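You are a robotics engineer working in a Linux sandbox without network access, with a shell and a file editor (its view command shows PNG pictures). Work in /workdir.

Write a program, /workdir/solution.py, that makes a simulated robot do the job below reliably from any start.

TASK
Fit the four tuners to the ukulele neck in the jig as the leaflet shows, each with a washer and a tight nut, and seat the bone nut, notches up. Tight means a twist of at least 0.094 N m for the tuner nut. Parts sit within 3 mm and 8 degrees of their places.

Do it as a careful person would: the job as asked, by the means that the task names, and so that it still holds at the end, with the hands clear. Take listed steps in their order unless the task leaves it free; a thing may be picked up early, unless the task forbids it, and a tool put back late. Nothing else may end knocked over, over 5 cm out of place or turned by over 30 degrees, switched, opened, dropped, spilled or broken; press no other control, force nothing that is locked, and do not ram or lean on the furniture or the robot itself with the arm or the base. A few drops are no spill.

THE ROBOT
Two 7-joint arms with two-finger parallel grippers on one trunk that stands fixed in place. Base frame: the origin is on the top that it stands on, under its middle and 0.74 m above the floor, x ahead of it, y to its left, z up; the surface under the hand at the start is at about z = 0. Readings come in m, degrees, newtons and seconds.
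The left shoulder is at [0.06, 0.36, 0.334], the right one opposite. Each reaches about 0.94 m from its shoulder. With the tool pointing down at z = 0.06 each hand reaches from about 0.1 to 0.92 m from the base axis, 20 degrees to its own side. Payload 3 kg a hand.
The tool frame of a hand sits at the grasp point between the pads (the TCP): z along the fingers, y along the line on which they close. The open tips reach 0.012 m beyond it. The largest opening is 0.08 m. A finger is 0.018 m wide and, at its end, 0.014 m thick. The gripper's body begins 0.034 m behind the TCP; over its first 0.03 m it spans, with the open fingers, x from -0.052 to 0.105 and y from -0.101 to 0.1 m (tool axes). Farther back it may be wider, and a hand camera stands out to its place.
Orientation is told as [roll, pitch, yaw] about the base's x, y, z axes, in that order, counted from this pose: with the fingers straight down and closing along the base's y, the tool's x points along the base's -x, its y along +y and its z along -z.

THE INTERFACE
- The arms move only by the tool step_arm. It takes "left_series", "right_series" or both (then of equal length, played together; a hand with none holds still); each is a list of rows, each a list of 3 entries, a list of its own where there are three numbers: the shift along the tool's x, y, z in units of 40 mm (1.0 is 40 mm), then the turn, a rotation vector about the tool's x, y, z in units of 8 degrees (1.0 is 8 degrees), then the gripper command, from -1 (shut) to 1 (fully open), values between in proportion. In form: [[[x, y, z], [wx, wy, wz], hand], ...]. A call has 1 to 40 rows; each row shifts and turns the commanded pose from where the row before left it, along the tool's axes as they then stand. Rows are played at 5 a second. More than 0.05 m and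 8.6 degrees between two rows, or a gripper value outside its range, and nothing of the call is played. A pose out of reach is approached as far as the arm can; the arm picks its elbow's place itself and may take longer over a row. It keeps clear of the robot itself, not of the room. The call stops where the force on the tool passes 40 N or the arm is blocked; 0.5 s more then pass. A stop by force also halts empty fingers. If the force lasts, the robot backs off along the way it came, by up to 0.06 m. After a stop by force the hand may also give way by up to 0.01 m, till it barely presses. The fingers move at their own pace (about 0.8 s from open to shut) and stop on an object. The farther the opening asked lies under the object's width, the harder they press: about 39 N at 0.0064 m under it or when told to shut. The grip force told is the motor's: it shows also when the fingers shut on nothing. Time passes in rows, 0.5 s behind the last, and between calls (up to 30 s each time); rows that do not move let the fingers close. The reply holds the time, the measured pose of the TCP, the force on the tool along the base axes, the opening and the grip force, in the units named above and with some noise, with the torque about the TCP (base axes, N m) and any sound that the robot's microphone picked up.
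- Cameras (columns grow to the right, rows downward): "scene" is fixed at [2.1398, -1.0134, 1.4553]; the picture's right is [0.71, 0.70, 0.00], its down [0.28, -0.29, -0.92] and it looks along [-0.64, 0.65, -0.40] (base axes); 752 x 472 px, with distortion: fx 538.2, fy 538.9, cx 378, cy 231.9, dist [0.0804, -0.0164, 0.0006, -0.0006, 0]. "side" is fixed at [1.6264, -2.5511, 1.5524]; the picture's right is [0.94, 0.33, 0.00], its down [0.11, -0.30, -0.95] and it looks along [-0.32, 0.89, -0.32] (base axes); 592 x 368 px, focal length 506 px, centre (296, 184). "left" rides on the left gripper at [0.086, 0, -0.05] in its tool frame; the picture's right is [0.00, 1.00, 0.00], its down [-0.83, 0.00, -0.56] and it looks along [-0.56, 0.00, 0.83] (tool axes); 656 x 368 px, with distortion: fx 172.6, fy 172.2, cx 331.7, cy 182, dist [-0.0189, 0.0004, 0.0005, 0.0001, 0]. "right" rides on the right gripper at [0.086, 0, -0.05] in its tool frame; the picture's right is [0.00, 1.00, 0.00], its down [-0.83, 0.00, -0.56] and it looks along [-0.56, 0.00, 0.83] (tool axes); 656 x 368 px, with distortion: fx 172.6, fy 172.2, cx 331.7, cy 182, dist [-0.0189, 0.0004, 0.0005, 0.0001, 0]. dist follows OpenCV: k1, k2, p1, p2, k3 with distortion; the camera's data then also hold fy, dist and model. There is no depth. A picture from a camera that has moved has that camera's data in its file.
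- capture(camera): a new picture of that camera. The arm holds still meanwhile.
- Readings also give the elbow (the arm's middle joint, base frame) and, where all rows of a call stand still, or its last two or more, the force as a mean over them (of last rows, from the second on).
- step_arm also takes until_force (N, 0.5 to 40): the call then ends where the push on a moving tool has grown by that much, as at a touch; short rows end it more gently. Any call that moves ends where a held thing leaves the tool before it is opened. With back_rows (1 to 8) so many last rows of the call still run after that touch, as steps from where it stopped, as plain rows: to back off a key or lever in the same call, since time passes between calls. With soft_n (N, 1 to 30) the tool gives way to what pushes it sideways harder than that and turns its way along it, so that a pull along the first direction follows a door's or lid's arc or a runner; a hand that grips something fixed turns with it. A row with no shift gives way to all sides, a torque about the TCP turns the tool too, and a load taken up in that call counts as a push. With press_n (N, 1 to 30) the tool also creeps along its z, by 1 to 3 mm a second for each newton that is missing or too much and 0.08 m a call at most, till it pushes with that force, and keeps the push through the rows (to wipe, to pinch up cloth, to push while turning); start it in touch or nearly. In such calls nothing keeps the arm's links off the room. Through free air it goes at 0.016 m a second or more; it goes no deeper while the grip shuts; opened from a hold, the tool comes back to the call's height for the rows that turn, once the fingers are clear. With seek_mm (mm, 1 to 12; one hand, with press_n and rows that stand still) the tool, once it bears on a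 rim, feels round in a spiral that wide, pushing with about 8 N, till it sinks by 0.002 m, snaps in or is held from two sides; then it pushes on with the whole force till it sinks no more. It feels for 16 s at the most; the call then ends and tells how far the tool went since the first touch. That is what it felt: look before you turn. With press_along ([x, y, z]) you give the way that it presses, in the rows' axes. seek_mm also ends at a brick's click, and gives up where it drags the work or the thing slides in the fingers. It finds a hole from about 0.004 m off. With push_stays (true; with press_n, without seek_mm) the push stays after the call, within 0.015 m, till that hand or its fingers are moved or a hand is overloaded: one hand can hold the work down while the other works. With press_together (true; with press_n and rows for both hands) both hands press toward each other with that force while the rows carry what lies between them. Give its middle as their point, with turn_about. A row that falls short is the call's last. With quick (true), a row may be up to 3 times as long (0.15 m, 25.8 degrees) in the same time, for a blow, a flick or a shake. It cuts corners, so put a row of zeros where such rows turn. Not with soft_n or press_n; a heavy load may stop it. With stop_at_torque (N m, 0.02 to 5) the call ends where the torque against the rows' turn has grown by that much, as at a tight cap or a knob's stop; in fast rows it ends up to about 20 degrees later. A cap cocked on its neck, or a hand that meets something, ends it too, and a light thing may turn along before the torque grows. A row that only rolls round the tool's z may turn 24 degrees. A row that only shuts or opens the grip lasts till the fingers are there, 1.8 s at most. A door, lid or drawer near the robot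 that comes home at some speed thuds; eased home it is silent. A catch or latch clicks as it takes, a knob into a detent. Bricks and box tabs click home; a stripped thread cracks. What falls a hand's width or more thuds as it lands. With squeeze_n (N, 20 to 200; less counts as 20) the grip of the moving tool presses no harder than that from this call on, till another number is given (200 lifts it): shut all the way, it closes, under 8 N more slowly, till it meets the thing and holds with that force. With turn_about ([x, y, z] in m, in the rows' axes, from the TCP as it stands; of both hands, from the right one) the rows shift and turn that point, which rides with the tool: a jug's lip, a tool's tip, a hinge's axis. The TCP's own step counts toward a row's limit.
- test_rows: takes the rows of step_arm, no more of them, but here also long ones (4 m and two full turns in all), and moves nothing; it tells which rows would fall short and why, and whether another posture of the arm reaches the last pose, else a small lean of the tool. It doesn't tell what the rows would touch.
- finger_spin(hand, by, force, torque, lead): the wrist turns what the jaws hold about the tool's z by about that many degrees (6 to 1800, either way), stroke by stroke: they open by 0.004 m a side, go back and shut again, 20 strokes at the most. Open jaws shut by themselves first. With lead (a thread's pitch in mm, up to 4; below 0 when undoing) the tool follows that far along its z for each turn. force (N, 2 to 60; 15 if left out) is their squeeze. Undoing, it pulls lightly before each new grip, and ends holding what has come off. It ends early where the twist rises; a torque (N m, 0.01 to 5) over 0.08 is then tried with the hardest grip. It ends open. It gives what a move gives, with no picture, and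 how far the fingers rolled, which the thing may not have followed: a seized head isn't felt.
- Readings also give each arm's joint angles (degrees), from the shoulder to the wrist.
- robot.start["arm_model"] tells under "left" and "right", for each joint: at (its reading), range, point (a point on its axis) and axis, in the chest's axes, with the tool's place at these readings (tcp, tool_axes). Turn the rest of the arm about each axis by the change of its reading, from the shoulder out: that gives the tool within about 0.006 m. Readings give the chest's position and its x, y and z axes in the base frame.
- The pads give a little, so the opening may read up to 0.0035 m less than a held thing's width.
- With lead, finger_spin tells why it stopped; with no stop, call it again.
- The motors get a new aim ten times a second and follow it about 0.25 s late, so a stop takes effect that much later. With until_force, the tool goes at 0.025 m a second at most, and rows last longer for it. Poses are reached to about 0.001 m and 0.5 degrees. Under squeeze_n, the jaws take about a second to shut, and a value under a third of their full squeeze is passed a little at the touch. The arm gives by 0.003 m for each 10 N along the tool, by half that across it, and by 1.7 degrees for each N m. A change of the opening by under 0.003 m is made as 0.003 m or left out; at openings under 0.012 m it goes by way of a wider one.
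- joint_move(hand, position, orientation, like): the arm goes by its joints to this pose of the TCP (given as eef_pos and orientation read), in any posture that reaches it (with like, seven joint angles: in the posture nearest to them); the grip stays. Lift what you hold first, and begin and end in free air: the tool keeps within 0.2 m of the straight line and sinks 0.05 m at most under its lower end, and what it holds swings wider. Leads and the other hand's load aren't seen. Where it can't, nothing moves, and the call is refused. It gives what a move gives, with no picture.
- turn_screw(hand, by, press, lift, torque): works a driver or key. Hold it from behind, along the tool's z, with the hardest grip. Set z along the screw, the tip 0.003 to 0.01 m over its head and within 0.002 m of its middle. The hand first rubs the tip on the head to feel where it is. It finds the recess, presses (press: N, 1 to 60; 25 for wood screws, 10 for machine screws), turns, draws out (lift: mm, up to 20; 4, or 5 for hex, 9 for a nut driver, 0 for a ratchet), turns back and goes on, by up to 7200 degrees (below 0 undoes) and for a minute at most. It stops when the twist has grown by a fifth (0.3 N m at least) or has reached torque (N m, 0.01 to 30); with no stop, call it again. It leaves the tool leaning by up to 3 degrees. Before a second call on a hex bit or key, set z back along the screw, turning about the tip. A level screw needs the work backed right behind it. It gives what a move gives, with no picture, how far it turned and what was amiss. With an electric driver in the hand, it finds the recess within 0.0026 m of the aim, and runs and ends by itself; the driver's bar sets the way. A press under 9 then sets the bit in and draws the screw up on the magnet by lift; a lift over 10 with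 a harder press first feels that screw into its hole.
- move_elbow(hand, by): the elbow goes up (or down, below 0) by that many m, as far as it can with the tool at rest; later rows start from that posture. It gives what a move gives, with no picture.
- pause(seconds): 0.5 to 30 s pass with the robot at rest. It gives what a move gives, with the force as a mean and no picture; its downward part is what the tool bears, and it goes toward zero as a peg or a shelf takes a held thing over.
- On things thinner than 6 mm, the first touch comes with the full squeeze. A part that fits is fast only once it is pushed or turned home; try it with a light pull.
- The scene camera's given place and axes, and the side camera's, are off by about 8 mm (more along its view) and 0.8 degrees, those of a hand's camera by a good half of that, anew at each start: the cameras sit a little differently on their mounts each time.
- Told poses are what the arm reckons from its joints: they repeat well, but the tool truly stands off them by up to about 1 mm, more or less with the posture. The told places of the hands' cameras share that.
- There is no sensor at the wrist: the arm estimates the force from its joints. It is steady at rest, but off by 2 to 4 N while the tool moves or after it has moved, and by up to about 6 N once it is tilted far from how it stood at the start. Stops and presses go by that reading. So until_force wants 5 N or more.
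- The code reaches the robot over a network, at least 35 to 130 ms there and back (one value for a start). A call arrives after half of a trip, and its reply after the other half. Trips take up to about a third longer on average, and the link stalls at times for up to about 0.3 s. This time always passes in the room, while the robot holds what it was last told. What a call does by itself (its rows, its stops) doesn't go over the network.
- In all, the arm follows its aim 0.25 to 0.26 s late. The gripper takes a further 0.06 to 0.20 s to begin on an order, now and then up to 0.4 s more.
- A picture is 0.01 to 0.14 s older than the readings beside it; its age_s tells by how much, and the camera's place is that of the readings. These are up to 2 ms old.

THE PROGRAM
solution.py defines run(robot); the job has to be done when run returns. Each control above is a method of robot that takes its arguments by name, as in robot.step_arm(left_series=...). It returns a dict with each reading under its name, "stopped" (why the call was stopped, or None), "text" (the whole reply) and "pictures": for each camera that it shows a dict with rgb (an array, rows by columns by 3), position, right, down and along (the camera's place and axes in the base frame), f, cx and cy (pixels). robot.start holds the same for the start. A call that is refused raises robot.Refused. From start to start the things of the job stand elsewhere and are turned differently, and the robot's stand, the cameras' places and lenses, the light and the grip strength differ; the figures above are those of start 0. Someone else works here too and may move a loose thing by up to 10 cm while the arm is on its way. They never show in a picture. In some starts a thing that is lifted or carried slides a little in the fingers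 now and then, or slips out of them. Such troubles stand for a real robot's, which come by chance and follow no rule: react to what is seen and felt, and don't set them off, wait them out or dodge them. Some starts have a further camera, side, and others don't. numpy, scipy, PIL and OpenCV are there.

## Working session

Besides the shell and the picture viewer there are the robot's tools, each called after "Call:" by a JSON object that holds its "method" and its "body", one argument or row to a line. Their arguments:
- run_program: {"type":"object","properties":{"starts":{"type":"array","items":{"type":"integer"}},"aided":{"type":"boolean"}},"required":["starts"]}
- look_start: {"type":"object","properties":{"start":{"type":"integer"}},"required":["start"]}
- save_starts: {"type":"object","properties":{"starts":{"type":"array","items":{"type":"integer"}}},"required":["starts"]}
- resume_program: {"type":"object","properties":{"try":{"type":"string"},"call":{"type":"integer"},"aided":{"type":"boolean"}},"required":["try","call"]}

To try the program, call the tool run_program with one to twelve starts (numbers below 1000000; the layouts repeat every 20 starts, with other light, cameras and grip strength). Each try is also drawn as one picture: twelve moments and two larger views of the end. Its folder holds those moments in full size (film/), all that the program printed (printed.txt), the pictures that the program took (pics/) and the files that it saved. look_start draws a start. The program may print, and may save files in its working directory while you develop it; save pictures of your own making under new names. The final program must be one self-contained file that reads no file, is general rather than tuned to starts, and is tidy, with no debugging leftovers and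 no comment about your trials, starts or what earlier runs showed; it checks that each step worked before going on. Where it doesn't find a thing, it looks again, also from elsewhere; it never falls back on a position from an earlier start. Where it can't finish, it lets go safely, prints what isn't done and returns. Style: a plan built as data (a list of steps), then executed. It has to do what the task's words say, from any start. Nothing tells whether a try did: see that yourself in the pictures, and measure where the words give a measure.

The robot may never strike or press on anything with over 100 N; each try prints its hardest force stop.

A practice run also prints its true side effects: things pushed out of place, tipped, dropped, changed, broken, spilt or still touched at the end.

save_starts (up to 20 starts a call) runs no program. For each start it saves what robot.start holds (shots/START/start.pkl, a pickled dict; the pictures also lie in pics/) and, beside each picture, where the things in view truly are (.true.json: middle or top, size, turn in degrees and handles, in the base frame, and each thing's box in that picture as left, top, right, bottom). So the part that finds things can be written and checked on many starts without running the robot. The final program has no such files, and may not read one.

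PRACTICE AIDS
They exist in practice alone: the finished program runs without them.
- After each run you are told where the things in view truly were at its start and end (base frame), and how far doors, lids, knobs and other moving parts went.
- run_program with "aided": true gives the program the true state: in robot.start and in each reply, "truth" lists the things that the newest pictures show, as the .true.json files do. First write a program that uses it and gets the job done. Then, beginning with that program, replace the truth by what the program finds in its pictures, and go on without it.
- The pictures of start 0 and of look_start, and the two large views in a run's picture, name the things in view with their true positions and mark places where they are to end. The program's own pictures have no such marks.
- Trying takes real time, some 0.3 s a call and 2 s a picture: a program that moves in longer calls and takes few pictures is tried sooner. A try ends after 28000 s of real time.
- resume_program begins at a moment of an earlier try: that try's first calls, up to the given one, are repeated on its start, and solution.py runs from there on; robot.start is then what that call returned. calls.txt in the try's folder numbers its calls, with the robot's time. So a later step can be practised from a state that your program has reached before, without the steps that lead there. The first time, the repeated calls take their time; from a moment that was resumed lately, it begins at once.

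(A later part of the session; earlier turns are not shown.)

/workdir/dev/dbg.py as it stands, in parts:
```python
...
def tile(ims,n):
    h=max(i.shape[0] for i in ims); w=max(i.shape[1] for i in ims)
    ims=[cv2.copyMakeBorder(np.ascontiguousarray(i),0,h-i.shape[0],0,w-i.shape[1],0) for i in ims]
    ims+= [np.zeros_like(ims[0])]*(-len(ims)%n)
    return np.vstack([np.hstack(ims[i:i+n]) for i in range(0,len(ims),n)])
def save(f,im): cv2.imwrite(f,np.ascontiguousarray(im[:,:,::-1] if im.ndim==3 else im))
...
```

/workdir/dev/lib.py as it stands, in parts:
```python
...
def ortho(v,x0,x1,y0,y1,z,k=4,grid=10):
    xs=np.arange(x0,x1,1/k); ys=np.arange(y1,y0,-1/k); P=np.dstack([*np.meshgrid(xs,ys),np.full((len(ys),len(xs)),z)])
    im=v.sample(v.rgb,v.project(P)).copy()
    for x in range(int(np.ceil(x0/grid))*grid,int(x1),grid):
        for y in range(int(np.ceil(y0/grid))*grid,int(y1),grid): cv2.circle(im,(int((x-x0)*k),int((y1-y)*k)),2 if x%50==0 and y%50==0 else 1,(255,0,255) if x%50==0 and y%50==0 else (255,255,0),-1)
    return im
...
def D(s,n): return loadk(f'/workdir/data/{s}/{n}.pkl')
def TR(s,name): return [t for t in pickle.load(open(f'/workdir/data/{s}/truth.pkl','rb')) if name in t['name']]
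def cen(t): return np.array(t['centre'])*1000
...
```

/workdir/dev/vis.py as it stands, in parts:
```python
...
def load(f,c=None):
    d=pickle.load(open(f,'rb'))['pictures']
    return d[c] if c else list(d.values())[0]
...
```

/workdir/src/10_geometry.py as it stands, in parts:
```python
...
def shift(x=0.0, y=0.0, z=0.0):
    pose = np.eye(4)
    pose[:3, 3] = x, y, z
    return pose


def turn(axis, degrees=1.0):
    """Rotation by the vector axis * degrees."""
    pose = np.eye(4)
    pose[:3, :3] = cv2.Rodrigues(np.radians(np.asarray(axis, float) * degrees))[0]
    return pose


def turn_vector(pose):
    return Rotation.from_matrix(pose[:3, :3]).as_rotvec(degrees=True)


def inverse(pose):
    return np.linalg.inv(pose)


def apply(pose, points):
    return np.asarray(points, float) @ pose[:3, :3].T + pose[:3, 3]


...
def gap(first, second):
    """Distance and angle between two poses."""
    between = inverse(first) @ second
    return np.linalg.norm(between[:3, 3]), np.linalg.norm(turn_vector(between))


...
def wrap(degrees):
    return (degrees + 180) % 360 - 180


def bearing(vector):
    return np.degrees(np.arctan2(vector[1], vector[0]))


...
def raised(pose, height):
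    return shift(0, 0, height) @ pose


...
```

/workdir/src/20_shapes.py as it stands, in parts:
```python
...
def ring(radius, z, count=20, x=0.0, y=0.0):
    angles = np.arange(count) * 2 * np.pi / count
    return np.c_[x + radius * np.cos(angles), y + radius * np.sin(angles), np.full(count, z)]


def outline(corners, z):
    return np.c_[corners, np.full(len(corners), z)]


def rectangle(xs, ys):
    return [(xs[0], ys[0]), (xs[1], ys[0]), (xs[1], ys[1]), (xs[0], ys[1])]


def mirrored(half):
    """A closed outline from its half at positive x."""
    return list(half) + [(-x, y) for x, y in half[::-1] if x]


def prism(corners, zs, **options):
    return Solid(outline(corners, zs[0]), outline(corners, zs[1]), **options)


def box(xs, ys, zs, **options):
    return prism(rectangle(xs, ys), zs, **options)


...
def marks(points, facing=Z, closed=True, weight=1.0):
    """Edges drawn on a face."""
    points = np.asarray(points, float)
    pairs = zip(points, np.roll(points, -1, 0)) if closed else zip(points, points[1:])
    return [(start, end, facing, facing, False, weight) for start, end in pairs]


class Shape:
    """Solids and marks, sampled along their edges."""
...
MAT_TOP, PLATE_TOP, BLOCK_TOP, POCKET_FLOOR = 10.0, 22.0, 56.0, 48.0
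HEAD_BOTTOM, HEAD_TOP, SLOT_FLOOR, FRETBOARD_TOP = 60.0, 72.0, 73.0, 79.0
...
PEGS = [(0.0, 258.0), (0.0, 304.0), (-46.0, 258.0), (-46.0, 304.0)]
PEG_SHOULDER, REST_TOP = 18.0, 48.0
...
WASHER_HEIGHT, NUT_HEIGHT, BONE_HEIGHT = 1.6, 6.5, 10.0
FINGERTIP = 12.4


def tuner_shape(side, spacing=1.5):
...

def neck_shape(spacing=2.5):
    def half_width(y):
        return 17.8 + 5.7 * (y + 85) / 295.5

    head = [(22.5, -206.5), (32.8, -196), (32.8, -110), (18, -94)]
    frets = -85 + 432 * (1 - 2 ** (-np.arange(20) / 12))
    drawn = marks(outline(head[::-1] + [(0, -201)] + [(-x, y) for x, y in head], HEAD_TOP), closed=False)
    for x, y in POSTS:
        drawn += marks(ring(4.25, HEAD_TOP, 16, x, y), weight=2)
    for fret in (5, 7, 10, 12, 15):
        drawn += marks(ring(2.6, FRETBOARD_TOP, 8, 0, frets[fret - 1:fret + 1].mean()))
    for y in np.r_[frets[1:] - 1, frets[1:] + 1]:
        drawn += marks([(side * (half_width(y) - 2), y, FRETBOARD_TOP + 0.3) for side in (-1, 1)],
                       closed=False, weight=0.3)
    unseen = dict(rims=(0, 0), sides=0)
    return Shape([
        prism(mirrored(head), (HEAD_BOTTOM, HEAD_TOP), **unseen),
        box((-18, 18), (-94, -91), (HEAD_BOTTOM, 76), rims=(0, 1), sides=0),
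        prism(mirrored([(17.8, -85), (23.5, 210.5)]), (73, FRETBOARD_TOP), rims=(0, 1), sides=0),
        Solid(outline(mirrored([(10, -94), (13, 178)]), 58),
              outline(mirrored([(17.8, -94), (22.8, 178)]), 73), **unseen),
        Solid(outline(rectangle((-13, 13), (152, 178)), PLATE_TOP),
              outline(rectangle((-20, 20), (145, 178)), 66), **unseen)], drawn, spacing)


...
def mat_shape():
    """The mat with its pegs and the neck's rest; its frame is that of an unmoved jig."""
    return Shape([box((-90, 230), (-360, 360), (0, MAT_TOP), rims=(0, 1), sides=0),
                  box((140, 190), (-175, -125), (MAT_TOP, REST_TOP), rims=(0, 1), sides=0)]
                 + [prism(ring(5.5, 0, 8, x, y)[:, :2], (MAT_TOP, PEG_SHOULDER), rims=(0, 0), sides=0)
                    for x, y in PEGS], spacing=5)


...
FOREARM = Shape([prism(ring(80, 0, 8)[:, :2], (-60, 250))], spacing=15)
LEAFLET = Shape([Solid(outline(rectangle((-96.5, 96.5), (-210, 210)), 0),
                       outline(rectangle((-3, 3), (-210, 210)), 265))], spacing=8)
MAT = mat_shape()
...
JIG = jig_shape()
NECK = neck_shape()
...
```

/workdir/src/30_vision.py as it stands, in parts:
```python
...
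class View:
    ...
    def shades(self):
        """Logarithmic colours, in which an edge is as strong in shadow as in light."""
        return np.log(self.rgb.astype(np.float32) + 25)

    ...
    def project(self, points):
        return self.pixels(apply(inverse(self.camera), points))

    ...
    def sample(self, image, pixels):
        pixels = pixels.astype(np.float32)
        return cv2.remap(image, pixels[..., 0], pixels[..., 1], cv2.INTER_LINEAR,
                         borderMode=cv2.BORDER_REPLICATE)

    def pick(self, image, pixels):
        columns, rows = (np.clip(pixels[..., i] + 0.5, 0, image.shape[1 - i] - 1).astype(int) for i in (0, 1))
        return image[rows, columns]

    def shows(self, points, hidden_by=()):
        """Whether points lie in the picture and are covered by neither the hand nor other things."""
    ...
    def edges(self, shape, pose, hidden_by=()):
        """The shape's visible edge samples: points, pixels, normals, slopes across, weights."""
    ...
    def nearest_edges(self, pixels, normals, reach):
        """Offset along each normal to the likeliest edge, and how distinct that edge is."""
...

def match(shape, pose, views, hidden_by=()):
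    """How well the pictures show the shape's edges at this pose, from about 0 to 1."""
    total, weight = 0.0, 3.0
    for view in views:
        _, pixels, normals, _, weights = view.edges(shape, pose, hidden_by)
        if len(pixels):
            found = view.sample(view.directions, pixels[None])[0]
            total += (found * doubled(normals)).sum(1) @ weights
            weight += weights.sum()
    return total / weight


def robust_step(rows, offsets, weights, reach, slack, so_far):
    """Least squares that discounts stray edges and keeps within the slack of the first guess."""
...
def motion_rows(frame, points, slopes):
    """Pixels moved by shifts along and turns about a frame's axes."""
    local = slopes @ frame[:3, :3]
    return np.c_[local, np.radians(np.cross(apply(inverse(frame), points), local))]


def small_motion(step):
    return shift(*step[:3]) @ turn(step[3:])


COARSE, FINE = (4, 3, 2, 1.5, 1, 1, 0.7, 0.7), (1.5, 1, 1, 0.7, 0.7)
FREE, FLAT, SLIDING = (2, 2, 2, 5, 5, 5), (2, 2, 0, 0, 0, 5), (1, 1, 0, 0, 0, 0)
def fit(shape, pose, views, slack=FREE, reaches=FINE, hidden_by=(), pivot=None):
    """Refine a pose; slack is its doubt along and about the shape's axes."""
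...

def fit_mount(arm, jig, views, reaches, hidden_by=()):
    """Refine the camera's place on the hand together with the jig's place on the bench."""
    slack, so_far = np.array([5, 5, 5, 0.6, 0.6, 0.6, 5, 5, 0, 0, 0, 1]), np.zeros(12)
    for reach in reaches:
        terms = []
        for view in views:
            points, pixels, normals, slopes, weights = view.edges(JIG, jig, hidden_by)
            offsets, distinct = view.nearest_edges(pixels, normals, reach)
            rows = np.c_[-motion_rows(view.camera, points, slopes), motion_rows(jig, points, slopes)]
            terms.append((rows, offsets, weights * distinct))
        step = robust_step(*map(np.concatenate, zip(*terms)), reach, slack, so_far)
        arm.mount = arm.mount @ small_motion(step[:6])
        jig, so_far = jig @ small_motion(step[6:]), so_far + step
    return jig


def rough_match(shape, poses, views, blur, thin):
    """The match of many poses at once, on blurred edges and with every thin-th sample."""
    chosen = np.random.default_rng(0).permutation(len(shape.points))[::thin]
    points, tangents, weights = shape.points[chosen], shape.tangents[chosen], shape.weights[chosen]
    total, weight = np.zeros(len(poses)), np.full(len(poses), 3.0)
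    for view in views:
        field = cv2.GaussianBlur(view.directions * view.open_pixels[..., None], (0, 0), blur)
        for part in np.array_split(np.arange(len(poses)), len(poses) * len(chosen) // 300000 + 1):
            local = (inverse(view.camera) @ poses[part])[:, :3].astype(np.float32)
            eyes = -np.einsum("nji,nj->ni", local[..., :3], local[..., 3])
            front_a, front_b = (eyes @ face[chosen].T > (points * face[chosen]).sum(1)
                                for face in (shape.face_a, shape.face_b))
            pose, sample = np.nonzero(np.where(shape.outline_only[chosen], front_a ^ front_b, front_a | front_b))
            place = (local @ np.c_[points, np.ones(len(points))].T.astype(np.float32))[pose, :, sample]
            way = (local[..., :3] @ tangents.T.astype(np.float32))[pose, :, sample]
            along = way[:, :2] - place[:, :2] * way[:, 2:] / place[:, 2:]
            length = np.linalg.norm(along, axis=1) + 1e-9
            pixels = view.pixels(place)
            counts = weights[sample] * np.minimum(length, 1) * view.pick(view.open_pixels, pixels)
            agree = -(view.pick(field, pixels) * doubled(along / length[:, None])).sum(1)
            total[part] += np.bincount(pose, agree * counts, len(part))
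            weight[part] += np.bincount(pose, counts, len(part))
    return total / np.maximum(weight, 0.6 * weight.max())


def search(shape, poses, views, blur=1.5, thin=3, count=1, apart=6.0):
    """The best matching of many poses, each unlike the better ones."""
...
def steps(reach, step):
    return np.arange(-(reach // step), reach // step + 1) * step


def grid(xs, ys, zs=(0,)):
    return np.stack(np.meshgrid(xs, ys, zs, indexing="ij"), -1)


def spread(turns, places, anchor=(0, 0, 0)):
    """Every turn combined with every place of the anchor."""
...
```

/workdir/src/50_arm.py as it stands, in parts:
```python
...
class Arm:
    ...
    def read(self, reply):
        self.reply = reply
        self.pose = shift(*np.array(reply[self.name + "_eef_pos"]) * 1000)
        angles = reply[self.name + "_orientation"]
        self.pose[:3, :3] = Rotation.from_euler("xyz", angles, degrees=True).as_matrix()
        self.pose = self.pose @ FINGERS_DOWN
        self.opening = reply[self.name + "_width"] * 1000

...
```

View /workdir/v/a.png

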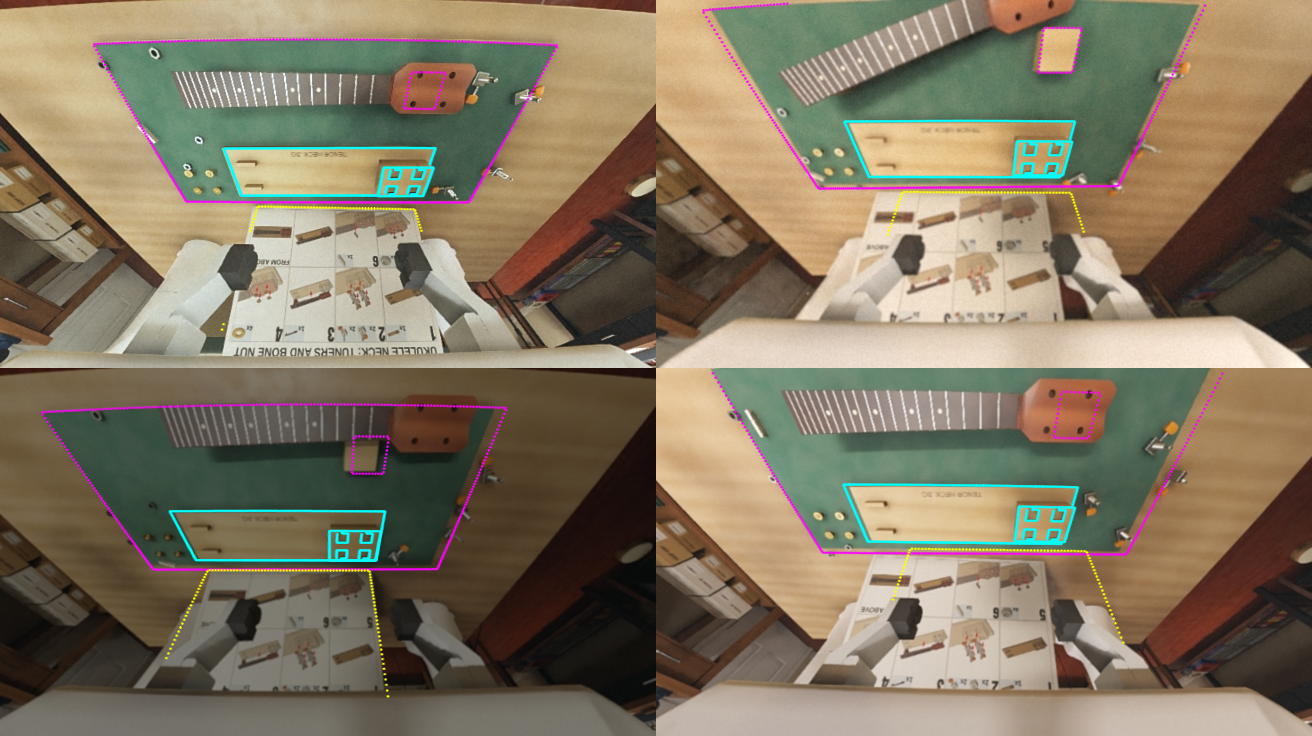

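```bash
cd /workdir && python3 - <<'E'
s=open('/workdir/src/30_vision.py').read()
i=s.index('def fit_mount'); j=s.index('def rough_match')
s=s[:i]+'''def fit_mount(arm, shape, pose, views, reaches, hidden_by=()):
    """Refine the camera's place on the hand together with a shape's place on the bench."""
    slack, so_far = np.array([5, 5, 8, 0.6, 0.6, 0.6, 8, 8, 0, 0, 0, 2]), np.zeros(12)
    for reach in reaches:
        terms = []
        for view in views:
            points, pixels, normals, slopes, weights = view.edges(shape, pose, hidden_by)
            offsets, distinct = view.nearest_edges(pixels, normals, reach)
            rows = np.c_[-motion_rows(view.camera, points, slopes), motion_rows(pose, points, slopes)]
            terms.append((rows, offsets, weights * distinct))
        step = robust_step(*map(np.concatenate, zip(*terms)), reach, slack, so_far)
        arm.mount = arm.mount @ small_motion(step[:6])
        pose, so_far = pose @ small_motion(step[6:]), so_far + step
    return pose


'''+s[j:]
open('/workdir/src/30_vision.py','w').write(s)
E
cat > /tmp/a.py <<'E'
exec(open('/workdir/dev/lib.py').read())
ims=[]; out={}
for s in range(20):
    d=D(s,'over'); V=d['views']; A=V[0].arm; t0=time.time(); m0=A.mount
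    P=spread([turn(Z,a) for a in steps(12,1.5)],grid(400+steps(120,6),steps(220,8),(-10,0,10)))
    m=search(MAT,P,V,3,6)[0]; m[2,3]=0; m=fit_mount(A,MAT,m,V,(12,10,8,6,4,3,2,1.5,1))
    P=spread([m@turn(Z,a) for a in steps(12,1.5)],grid(steps(40,4),steps(60,4)))
    j=search(JIG,P,V,1.5,5)[0]; j=fit(JIG,j,V,(4,4,0,0,0,2),COARSE)
    P=spread([m@turn(Z,a) for a in steps(6,2)],grid(-207+steps(30,3),steps(110,4)))
    l0=search(LEAFLET,P,V,1.5,3)[0]
    tj=cen(TR(s,'jig')[0]); tl=TR(s,'leaflet'); e0=(j[:2,3]-tj[:2]).round(1)
    c=D(s,'cal_right'); C=c['views']; ref=C[0].arm.mount
    for v in C: v.arm=A
    j=fit_mount(A,JIG,j,C,(6,4,3,2,1.5,1,1,.7,.7))
    m=fit(MAT,m,V+C,FLAT,COARSE)
    l=search(LEAFLET,P,V+C,1.5,3)[0]; l=fit(LEAFLET,l,V+C,(4,4,0,0,0,2),COARSE)
    print(s,e0,(j[:2,3]-tj[:2]).round(1),(m[:2,3]-tj[:2]).round(1),(l0[:2,3]-tj[:2]).round(0),(l[:2,3]-tj[:2]).round(0),round(bearing(l[:3,0])),(cen(tl[0])-tj)[:2],np.array([match(a,b,V+C) for a,b in((MAT,m),(JIG,j),(LEAFLET,l))]),(inverse(m0)@A.mount)[:3,3].round(1),np.array(gap(ref,A.mount)),round(time.time()-t0,1))
    out[s]=dict(mat=m,jig=j,leaflet=l,right=A.mount,left=D(s,'cal_left')['views'][0].arm.mount)
pickle.dump(out,open('data/big.pkl','wb'))
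E
python3 /tmp/a.py
```

```text
0 [-4.3  0.2] [ 0.5 -0.4] [-3.1  2.9] [-221.  -18.] [-214.  -14.] -2 [-209.  -12.] [0.33 0.81 0.67] [ 1.9 -0.7  2.4] [0. 0.] 5.2
1 [-1.4 10.1] [ 0.1 10.1] [3.6 7.6] [-215.    9.] [-208.   13.] 0 [-205.    0.] [0.38 0.47 0.5 ] [-0.6  2.4 -1.3] [10.34  0.04] 5.1
2 [-8.1 -1.4] [-10.9  -0.4] [-7.8 -4.8] [-225.   18.] [-229.   18.] 0 [-212.   19.] [0.36 0.44 0.49] [ 0.9  2.1 -0.8] [9.23 0.35] 4.7
3 [ 0.9 -4.3] [-0.2 -0.1] [ 2.7 -3.9] [-217.   -8.] [-217.   -7.] 1 [-212.   -8.] [0.42 0.8  0.65] [-1.7 -1.1  8.1] [0. 0.] 4.7
4 [ 0. -1.] [-0.7 -0.1] [3.3 3.2] [-193.   -0.] [-213.   -0.] 2 [-210.   50.] [0.45 0.81 0.47] [1.3 1.4 2. ] [0.01 0.  ] 4.8
5 [-2.7 -0.1] [-0.1  0.3] [3.7 0.7] [-221.   17.] [-215.   12.] 0 [-211.   12.] [0.52 0.75 0.63] [-0.  -0.2  0.8] [0. 0.] 5.1
6 [ 0.5 -4.6] [-0.4 -0.1] [ 3.4 -4.2] [-213.   -4.] [-209.    2.] 0 [-205.    0.] [0.45 0.81 0.59] [-2.7  3.9 -2. ] [0. 0.] 5.2
7 [-5.1 -1.5] [ 1.  -0.7] [-0.9 -1.5] [-225.   20.] [-215.   17.] -1 [-212.   17.] [0.37 0.76 0.56] [-0.3  0.2 -8.6] [0. 0.] 5.3
8 [-1.1  1.6] [0.5 0.1] [-2.7  3.3] [-218.  -19.] [-210.  -14.] -1 [-206.  -13.] [0.33 0.8  0.63] [-2.2  2.5 -3.3] [0.01 0.01] 5.6
9 [-0.8 -3.4] [-0.4 -0.3] [ 3.6 -3.9] [-213.    1.] [-209.   -1.] 0 [-205.    0.] [0.44 0.79 0.64] [ 0.2 -0.  -1. ] [0. 0.] 5.3
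10 [-3.5 -3.6] [0.1 0.4] [-4.1  3.8] [-218.   72.] [-210.   72.] 1 [-206.   72.] [0.33 0.79 0.63] [-0.4 -0.7  5.2] [0. 0.] 5.1
11 [-1.6  0.4] [ 0.1 -0.2] [-2.8  3.2] [-212.  -57.] [-209.  -12.] 0 [-205.    0.] [0.34 0.8  0.54] [3.1 0.6 4.5] [0.01 0.  ] 5.2
12 [-0.8  1.7] [-0.1 -0.4] [-4.  -0.1] [-212.    5.] [-209.   -0.] 0 [-205.    0.] [0.34 0.75 0.61] [ 3.1  1.3 -5. ] [0.01 0.01] 5.4
13 [-1.6 -1.8] [-0.3  0.3] [-4.1 -2.5] [-210.    3.] [-209.   -1.] 0 [-205.    0.] [0.28 0.78 0.6 ] [ 1.9 -3.9  5. ] [0. 0.] 5.4
14 [ 0.7 -5.5] [ 0.4 -0.5] [ 4.2 -3.8] [-193.  -87.] [-214.   26.] -3 [-210.   26.] [0.41 0.77 0.56] [ 0.4  4.  -4.6] [0. 0.] 5.2
15 [-7.2  2. ] [-5.9  6.2] [-9.2  2.4] [-221.   21.] [-217.   23.] 0 [-208.   17.] [0.25 0.41 0.54] [ 0.1  2.  -6.7] [8.65 0.07] 5.4
16 [-6.1 -1.2] [-2.  -0.8] [-0.1 -6.2] [-224.  -45.] [-215.   -7.] 1 [-210.   13.] [0.4  0.53 0.51] [ 0.3 -3.5  6.2] [2.48 0.11] 5.6
17 [-6.9  1.1] [-0.  -0.2] [-2.   2.9] [-221.   -4.] [-211.   -2.] -1 [-207.   -4.] [0.39 0.79 0.56] [ 1.2 -2.8 -3.6] [0. 0.] 5.2
18 [-3.   3.3] [0.3 0.1] [-2.3  4. ] [-216.   18.] [-209.   -3.] 1 [-207.   24.] [0.34 0.81 0.5 ] [ 4.4  0.8 -7.3] [0.01 0.  ] 4.9
19 [ 5.2 -3.2] [-0.2 -0.3] [ 3.5 -3.7] [-212.   19.] [-214.   25.] 0 [-210.   26.] [0.45 0.82 0.6 ] [2.6 2.8 9. ] [0. 0.] 4.8/workdir/src/30_vision.py:202: RuntimeWarning: divide by zero encountered in divide
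  along = way[:, :2] - place[:, :2] * way[:, 2:] / place[:, 2:]
/workdir/src/30_vision.py:206: RuntimeWarning: invalid value encountered in divide
  agree = -(view.pick(field, pixels) * doubled(along / length[:, None])).sum(1)
```

```bash
cd /workdir && cat > /tmp/a.py <<'E'
exec(open('/workdir/dev/lib.py').read())
ims=[]
for s in (0,9):
    tj=cen(TR(s,'jig')[0])
    V=D(s,'survey_right')['views']+D(s,'survey_left')['views']
    for x,y in ((230,-360),(-90,-360),(230,360),(-90,360)):
        p=np.array([tj[0]+x,tj[1]+y,10]); v=min([v for v in V if v.shows(p[None])[0]],key=lambda v:np.linalg.norm(v.eye-p))
        ims.append(ortho(v,p[0]-20,p[0]+20,p[1]-20,p[1]+20,10,k=7,grid=5))
save('v/a.png',tile(ims,4))
E
python3 /tmp/a.py
```

```text
(no output)
```

View /workdir/v/a.png

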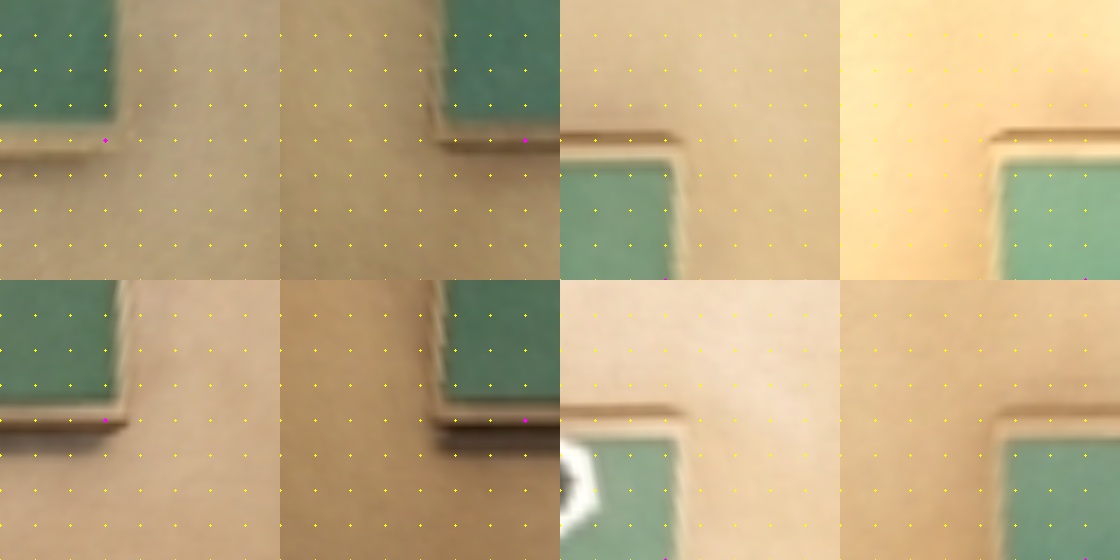

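```bash
cd /workdir && python3 - <<'E'
s=open('src/20_shapes.py').read()
s=s.replace('''    return Shape([box((-90, 230), (-360, 360), (0, MAT_TOP), rims=(0, 1), sides=0),
                  box((140, 190), (-175, -125), (MAT_TOP, REST_TOP), rims=(0, 1), sides=0)]
                 + [prism(ring(5.5, 0, 8, x, y)[:, :2], (MAT_TOP, PEG_SHOULDER), rims=(0, 0), sides=0)
                    for x, y in PEGS], spacing=5)''','''    solids = [box((-90, 230), (-360, 360), (0, MAT_TOP), **UNSEEN),
              box((140, 190), (-175, -125), (MAT_TOP, REST_TOP), rims=(0, 0.3), sides=0)]
    solids += [prism(ring(5.5, 0, 8, x, y)[:, :2], (MAT_TOP, PEG_SHOULDER), **UNSEEN) for x, y in PEGS]
    return Shape(solids, marks(outline(rectangle((-87, 227), (-357, 357)), MAT_TOP)), spacing=5)''')
s=s.replace("    unseen = dict(rims=(0, 0), sides=0)\n","").replace("**unseen","**UNSEEN")
s=s.replace("FINGERTIP = 12.4\n","FINGERTIP = 12.4\nUNSEEN = dict(rims=(0, 0), sides=0)  # for solids whose edges are not looked for\n")
s=s.replace("(-96.5, 96.5)","(-92.5, 92.5)")
open('src/20_shapes.py','w').write(s)
s=open('src/30_vision.py').read()
s=s.replace("place[:, :2] * way[:, 2:] / place[:, 2:]","place[:, :2] * way[:, 2:] / np.maximum(place[:, 2:], 1)")
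open('src/30_vision.py','w').write(s)
E
cat > src/40_find.py <<'E'
# ---------------------------------------------------------------- finding things in pictures

def blurred(image, sigma):
    return cv2.GaussianBlur(image.astype(np.float32), (0, 0), sigma)


def peaks(image, apart, count):
    """Indices of the highest local maxima."""
    rows, columns = np.nonzero(image == cv2.dilate(image, np.ones((apart, apart))))
    order = np.argsort(-image[rows, columns])[:count]
    return list(zip(rows[order], columns[order]))


def best_fit(shape, poses, views, slack, reaches, hidden_by=()):
    """The pose that matches best after fitting, and its match."""
    fitted = [fit(shape, pose, views, slack, reaches, hidden_by) for pose in poses]
    return max(((pose, match(shape, pose, views, hidden_by)) for pose in fitted), key=lambda pair: pair[1])


def find_mat(views):
    """Find the mat with a camera whose place on the hand is still rough, and improve that."""
    places = grid(400 + steps(120, 6), steps(240, 8), (-10, 0, 10))
    pose = search(MAT, spread([turn(Z, yaw) for yaw in steps(15, 1.5)], places), views, 3, 6)[0]
    return fit_mount(views[0].arm, MAT, raised(pose, -pose[2, 3]), views, (12, 10, 8, 6) + COARSE)


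def find_flat(shape, near, reach, swing, views, hidden_by=()):
    """Find a big thing that stands flat, within a reach and a swing of a pose."""
    poses = spread([near @ turn(Z, yaw) for yaw in steps(swing, 1.5)], grid(*(steps(r, 4) for r in reach)))
    return best_fit(shape, search(shape, poses, views, 1.5, 5, count=3), views, (4, 4, 0, 0, 0, 2), COARSE, hidden_by)


def find_neck(mat, views):
    """Find the neck, starting from the red of its head."""
    cells = apply(mat, grid(np.arange(-60, 290, 4), steps(520, 4), [45])[:, :, 0])
    red = weight = 0
    for view in views:
        pixels = view.project(cells)
        shown = view.pick(view.open_pixels, pixels)
        red, weight = red + shown * view.sample(view.shades[..., 0] - view.shades[..., 1], pixels), weight + shown
    red = np.clip(red / (weight + 1e-3), 0.15, 0.45)
    places = [cells[peak] + grid(steps(12, 6), steps(12, 6), (-22, -4, 14))
              for peak in peaks(blurred(red, 4) - blurred(red, 12), 15, 4)]
    turns = [turn(Z, yaw) @ turn(X, pitch) for yaw in range(0, 360, 2) for pitch in (0, 5, 10)]
    poses = search(NECK, spread(turns, places, (0, -150, HEAD_TOP)), views, 2, 12, count=8, apart=12)
    return best_fit(NECK, poses, views, (5, 5, 8, 3, 5, 3), (5, 4) + COARSE)


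E
cat > /tmp/a.py <<'E'
exec(open('/workdir/dev/lib.py').read())
import sys
def one(s):
    d=D(s,'over'); V=d['views']; A=V[0].arm; t0=time.time(); m0=A.mount
    m=find_mat(V); j,_=find_flat(JIG,m,(40,60),12,V)
    l0,_=find_flat(LEAFLET,m@shift(-207),(30,130),6,V)
    tj=cen(TR(s,'jig')[0]); tl=TR(s,'leaflet'); e0=(j[:2,3]-tj[:2]).round(1)
    c=D(s,'cal_right'); C=c['views']; ref=C[0].arm.mount; N=D(s,'neck')['views']
    n0,q0=find_neck(m,V)
    for v in C+N: v.arm=A
    j=fit_mount(A,JIG,j,C,(10,8,6)+COARSE)
    m=fit(MAT,m,V+C,FLAT,COARSE)
    l,_=find_flat(LEAFLET,m@shift(-207),(30,130),6,V+C)
    n=fit(NECK,n0,V+N+C,FREE,(5,4)+COARSE); tn=TR(s,'ukulele neck')[0]
    print(s,e0,(j[:2,3]-tj[:2]).round(1),(m[:2,3]-tj[:2]).round(1),(l0[:2,3]-cen(tl[0])[:2]).round(0),(l[:2,3]-cen(tl[0])[:2]).round(0),np.array([match(a,b,V+C) for a,b in((MAT,m),(JIG,j),(LEAFLET,l))]),'N',round(q0,2),round(match(NECK,n,N),2),(apply(n,NECK.centre)-cen(tn)).round(1),round(wrap(bearing(n[:3,0])+90-tn['yaw']),1),turn_vector(turn(Z,-bearing(n[:3,0]))@n)[:2].round(1),tn['tilt'],round(time.time()-t0),flush=True)
    return dict(mat=m,jig=j,leaflet=l,neck=n,right=A.mount,left=D(s,'cal_left')['views'][0].arm.mount)
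pickle.dump(dict(zip(range(20),pmap(one,range(20)))),open('data/big.pkl','wb'))
E
cat >> dev/lib.py <<'E'
def pmap(f,xs):
    import multiprocessing as mp
    cv2.setNumThreads(0)
    with mp.get_context('fork').Pool(2) as p: return p.map(f,list(xs),1)
E
export OMP_NUM_THREADS=1 OPENBLAS_NUM_THREADS=1; python3 /tmp/a.py
```

```text
1 [0.8 9.2] [ 0.1 10.1] [ 0.4 10.6] [-0. 11.] [ 1. 13.] [0.57 0.47 0.5 ] N 0.75 0.02 [ 0.3 11.1 -0.6] -0.1 [9.2 0.2] 10 12
0 [0.3 3.3] [ 0.5 -0.4] [ 0.3 -0.3] [-0.  3.] [-0. -1.] [0.68 0.81 0.67] N 0.69 0.69 [ 0.2 -0.6  0.7] -0.1 [ 0.  -0.4] 0 12
2 [-7.6  1.4] [-0.6 -0.3] [-0.   0.3] [-8.  4.] [-1. -1.] [0.65 0.78 0.58] N 0.67 0.66 [-0.3 -0.5  0.6] 0.0 [ 0.1 -0.9] 0 11
3 [ 3.  -0.7] [-0.2 -0.1] [-0.4 -0.4] [2. 0.] [-2.  1.] [0.67 0.8  0.65] N 0.4 0.36 [ -0.4 -11.5  -2.4] -0.2 [ 1.7 -0.6] 0 12
4 [3.3 1. ] [-0.7 -0.1] [0.2 0.1] [ 43. -28.] [ 0. -0.] [0.72 0.81 0.58] N 0.97 0.21 [ 26.3 551.4  -2.6] 51.8 [-19.3  20.4] 0 10
5 [-1.1  1.7] [-0.1  0.3] [0.6 0.5] [-1.  2.] [ 0. -0.] [0.72 0.75 0.63] N 0.42 0.32 [-2.  13.8  3.3] 0.3 [ 3.2 -0.6] 6 11
6 [ 2.8 -2.9] [-0.4 -0.1] [0.2 0. ] [2. 1.] [0. 2.] [0.71 0.81 0.57] N 0.7 0.72 [-0.2  0.1  0.5] -0.1 [ 0.1 -0.1] 0 11
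7 [-3.5  0.8] [ 1.  -0.7] [ 1.4 -0.6] [-4.  5.] [1. 0.] [0.65 0.76 0.56] N 0.14 0.31 [ -6.9 419.7  14.2] 32.6 [-6.6  4. ] 6 11
8 [ 1.3 -1.3] [0.4 0.1] [0.8 0.2] [-1. -9.] [ 0. -3.] [0.69 0.8  0.63] N 0.98 0.44 [ -5.2 506.4  -0.2] 71.3 [-8.6 27.2] 0 10
9 [-1.   0.2] [-0.4 -0.3] [ 0.3 -0.1] [-2.  1.] [ 0. -1.] [0.69 0.79 0.63] N 0.98 0.13 [  3.9 475.   14.3] 38.0 [-21.7  21.7] 0 11
10 [ 0.4 -2.2] [0.1 0.4] [0.3 0.7] [-1.  4.] [-0. -0.] [0.62 0.79 0.62] N 0.75 0.0 [ 29.7 459.2  28.1] 85.4 [-1.8 17.6] 0 11
11 [1.7 1.1] [ 0.1 -0.2] [0.3 0.1] [1. 2.] [ 0. -1.] [0.68 0.8  0.56] N 0.66 0.68 [ 0.3 -0.2  1. ] -0.1 [ 0.1 -0.6] 0 11
12 [0.4 3.2] [-0.1 -0.4] [ 0.2 -0.1] [-1.  7.] [ 0. -0.] [0.64 0.75 0.6 ] N 0.63 0.63 [ 0.5 -0.4 -0.2] -0.3 [1.1 4.6] 6 12
13 [-1.8  1.9] [-0.3  0.3] [-0.2  0.8] [-2.  2.] [-0. -1.] [0.65 0.78 0.6 ] N 0.98 0.23 [ 15.  465.9  20.2] 57.1 [-14.2  23.5] 0 11
14 [ 1.  -2.8] [ 0.4 -0.5] [ 1.1 -0.3] [-0. -1.] [0. 0.] [0.64 0.77 0.55] N 0.5 0.4 [ 1.  -2.2 -8.2] -0.1 [-2.9 -1. ] 0 11
15 [-6.9  8.3] [-2.3  8.5] [-5.6  7.4] [-7.  7.] [24. 22.] [0.18 0.27 0.32] N 0.63 0.03 [-6.1  8.   2.3] 2.0 [0.5 1.5] 0 12
16 [-3.5  0.8] [ 0.1 -0.8] [ 1.5 -1.3] [-4.  1.] [ 0. -0.] [0.65 0.79 0.6 ] N 0.31 0.06 [136.  283.1  10.4] 1.1 [7.7 1.9] 5 11
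17 [-5.1  1.4] [-0.  -0.2] [ 0.2 -0.4] [-7.  4.] [-0.  3.] [0.74 0.79 0.55] N 0.36 0.18 [ -0.5 -31.9  -2.5] 0.5 [4.1 3.1] 0 11
18 [-0.7  5.2] [0.3 0.1] [0.8 0.9] [ -2. -10.] [ 1. -0.] [0.69 0.81 0.61] N 0.68 0.71 [ 0.5 -0.1  0.8] -0.1 [ 0.  -0.2] 0 10
19 [ 4.7 -0.6] [-0.2 -0.3] [ 0.4 -0.3] [ 3. -2.] [ 0. -0.] [0.67 0.82 0.59] N 0.73 0.69 [-0.  -0.2  0.6] -0.0 [ 0.  -0.5] 0 11
```

```bash
cd /workdir && python3 - <<'E'
s=open('src/20_shapes.py').read()
i=s.index("    for y in np.r_[frets[1:] - 1"); j=s.index("    return Shape([\n        prism(mirrored(head)")
s=s[:i]+s[j:]
s=s.replace('''def neck_shape(spacing=2.5):
    def half_width(y):
        return 17.8 + 5.7 * (y + 85) / 295.5

''','def neck_shape():\n').replace("**UNSEEN)], drawn, spacing)","**UNSEEN)], drawn, spacing=2.5)")
s=s.replace("(73, FRETBOARD_TOP), rims=(0, 1), sides=0)","(73, FRETBOARD_TOP), rims=(0, 0.6), sides=0)")
open('src/20_shapes.py','w').write(s)
s=open('src/30_vision.py').read()
s=s.replace('''def match(shape, pose, views, hidden_by=()):
    """How well the pictures show the shape's edges at this pose, from about 0 to 1."""
''','''def support(shape, pose, views, hidden_by=()):
    """How much of the shape's edges the pictures show at this pose, and how much they should."""
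''').replace('''    return total / weight
''','''    return total, weight


def match(shape, pose, views, hidden_by=()):
    """How well the pictures show the shape at this pose, from about 0 to 1."""
    return np.divide(*support(shape, pose, views, hidden_by))


def evidence(shape, pose, views, hidden_by=()):
    """A score to choose between shapes or poses that show different amounts of edge."""
    return np.dot(support(shape, pose, views, hidden_by), (1, -0.25))
''')
open('src/30_vision.py','w').write(s)
s=open('src/40_find.py').read()
s=s.replace('''    return max(((pose, match(shape, pose, views, hidden_by)) for pose in fitted), key=lambda pair: pair[1])''','''    pose = max(fitted, key=lambda pose: evidence(shape, pose, views, hidden_by))
    return pose, match(shape, pose, views, hidden_by)''')
s=s.replace("views, 2, 12, count=8, apart=12)","views, 2, 6, count=10, apart=12)").replace("range(0, 360, 2)","range(0, 360, 3)")
open('src/40_find.py','w').write(s)
s=open('/tmp/a.py').read()
s=s.replace("    m=find_mat(V);","    S=D(s,'survey_right')['views'][:1]; S[0].arm=A; V=V+S\n    m=find_mat(V);")
open('/tmp/a.py','w').write(s)
E
export OMP_NUM_THREADS=1 OPENBLAS_NUM_THREADS=1; python3 /tmp/a.py | sed 's/  */ /g'
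```

```text
0 [-2.2 -2.2] [ 0.5 -0.4] [ 0.3 -0.2] [-2. 1.] [-0. -0.] [0.69 0.81 0.64] N 0.97 0.23 [-16.9 499.9 1.4] 67.0 [-10.3 25.8] 0 12
1 [-2.6 -1.6] [ 0.1 -0.1] [0.3 0.1] [-5. 0.] [1. 2.] [0.74 0.77 0.55] N 0.66 0.67 [0.1 0.5 1. ] -0.2 [9.6 0.3] 10 12
3 [-2. -1.7] [-0.2 -0.1] [-0.3 -0.4] [-3. 2.] [-2. 1.] [0.68 0.8 0.6 ] N 0.71 0.74 [-0.1 0.2 0.9] -0.0 [ 0.1 -0.6] 0 12
2 [-3.1 -2.2] [-0.6 -0.3] [-0. 0.1] [-3. -2.] [-1. -1.] [0.66 0.77 0.54] N 0.67 0.7 [-0.3 -0.4 0.6] 0.0 [ 0.1 -0.9] 0 13
4 [-1.6 0.2] [-0.7 -0.1] [0.1 0.1] [-4. 0.] [ 0. -0.] [0.73 0.81 0.55] N 0.72 0.75 [-0.8 -0.4 0.6] 0.5 [0.1 0.1] 0 13
5 [-2. -2.2] [-0.1 0.3] [0.6 0.1] [-2. 2.] [ 0. -1.] [0.7 0.75 0.57] N 0.13 0.06 [-68.2 470.7 17.7] 68.1 [-0. 3.5] 6 13
7 [ 2. -3.6] [ 1. -0.7] [ 1.4 -0.6] [-0. 10.] [1. 0.] [0.63 0.75 0.53] N 0.16 0.02 [113.5 -82. 5.1] 158.8 [6.5 7. ] 6 13
6 [-2.4 -2.2] [-0.4 -0.1] [0.2 0.3] [-4. 5.] [0. 4.] [0.72 0.81 0.54] N 0.64 0.73 [-0.1 0.1 0.4] -0.1 [ 0.1 -0.1] 0 14
8 [-2.5 -2.1] [0.4 0.1] [0.8 0. ] [-5. 3.] [-0. -2.] [0.69 0.79 0.58] N 0.66 0.72 [ 0.8 -0.2 0.6] -0.1 [ 0.1 -0.8] 0 13
9 [-1.9 -1.9] [-0.4 -0.3] [ 0.4 -0.3] [-3. 4.] [ 0. -0.] [0.7 0.79 0.59] N 0.73 0.76 [-0.1 -0.4 0.1] -0.1 [-0. -0.] 0 14
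10 [-1.1 -0.7] [0.1 0.4] [0.2 0.5] [-2. 2.] [-0. -0.] [0.63 0.78 0.58] N 0.66 0.69 [0.2 0.4 1.1] 0.0 [ 0.2 -1.1] 0 12
11 [-2.2 -2.1] [ 0.1 -0.2] [0.4 0.1] [-2. 1.] [ 0. -1.] [0.69 0.8 0.55] N 0.3 0.71 [ 0.3 -0.4 0.9] -0.1 [ 0. -0.5] 0 13
12 [-2.2 -2. ] [-0.1 -0.4] [ 0.1 -0.3] [-3. 3.] [0. 3.] [0.62 0.74 0.55] N 0.65 0.7 [ 0.3 -0.7 -0.3] -0.4 [1.2 5. ] 6 12
13 [-2. -1.6] [-0.3 0.3] [-0.2 0.6] [-2. 5.] [-0. -1.] [0.66 0.77 0.56] N 0.68 0.72 [-0.2 0.5 1.2] -0.0 [ 0.1 -0.6] 0 13
14 [-1.6 -2. ] [ 0.4 -0.5] [ 1.1 -0.5] [-3. 6.] [0. 0.] [0.65 0.77 0.53] N 0.68 0.73 [ 0.6 -0.7 0.4] -0.1 [ 0.1 -0.6] 0 13
15 [-3.8 -2.6] [0.1 0.2] [0.4 0.1] [-4. 0.] [1. 0.] [0.66 0.78 0.59] N 0.62 0.66 [ 0.1 -0. 1. ] -0.0 [ 0.1 -0.8] 0 13
16 [-2.1 -2.6] [ 0.1 -0.8] [ 1.4 -3.4] [-3. 0.] [ 0. -0.] [0.62 0.79 0.57] N 0.23 0.75 [-10.9 458.9 -66.9] -90.7 [-0.8 34. ] 5 13
17 [-2.7 -1.5] [-0. -0.2] [ 0.2 -0.5] [-4. 1.] [-0. 3.] [0.74 0.78 0.53] N 0.15 0.03 [ 92.2 -125.1 -3.9] 167.8 [ 9.5 -16.3] 0 12
18 [-2.8 -2.1] [0.3 0.1] [0.8 0.8] [-4. 1.] [ 1. -0.] [0.68 0.8 0.55] N 0.67 0.72 [ 0.5 -0.2 0.8] -0.1 [ 0. -0.2] 0 12
19 [-5.3 -2.1] [-0.2 -0.3] [ 0.4 -0.2] [-7. -2.] [ 0. -1.] [0.67 0.82 0.57] N 0.25 0.1 [-25.6 356. -52.8] 83.4 [-3.7 13.6] 0 11
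```

```bash
cd /workdir && cat > /tmp/b.py <<'E'
exec(open('/workdir/dev/lib.py').read())
B=pickle.load(open('data/big.pkl','rb')); ims=[]
for s in (0,5,7,12,16,17,19,11):
    V=D(s,'over')['views']; V[0].arm.mount=B[s]['right']; mat=B[s]['mat']
    cells = apply(mat, grid(np.arange(-60, 290, 4), steps(520, 4), [45])[:, :, 0])
    red = weight = 0
    for view in V:
        pixels = view.project(cells)
        shown = view.pick(view.open_pixels, pixels)
        red, weight = red + shown * view.sample(view.shades[..., 0] - view.shades[..., 1], pixels), weight + shown
    red = np.clip(red / (weight + 1e-3), 0.15, 0.45)
    im=np.dstack([((red-.15)/.3*255).astype(np.uint8)]*3).copy()
    for k,p in enumerate(peaks(blurred(red, 4) - blurred(red, 12), 15, 4)): cv2.circle(im,(int(p[1]),int(p[0])),4-k,(255,0,0),-1)
    ims.append(cv2.resize(im,None,fx=2,fy=2))
save('v/a.png',tile(ims,2))
E
python3 /tmp/b.py
```

```text
(no output)
```

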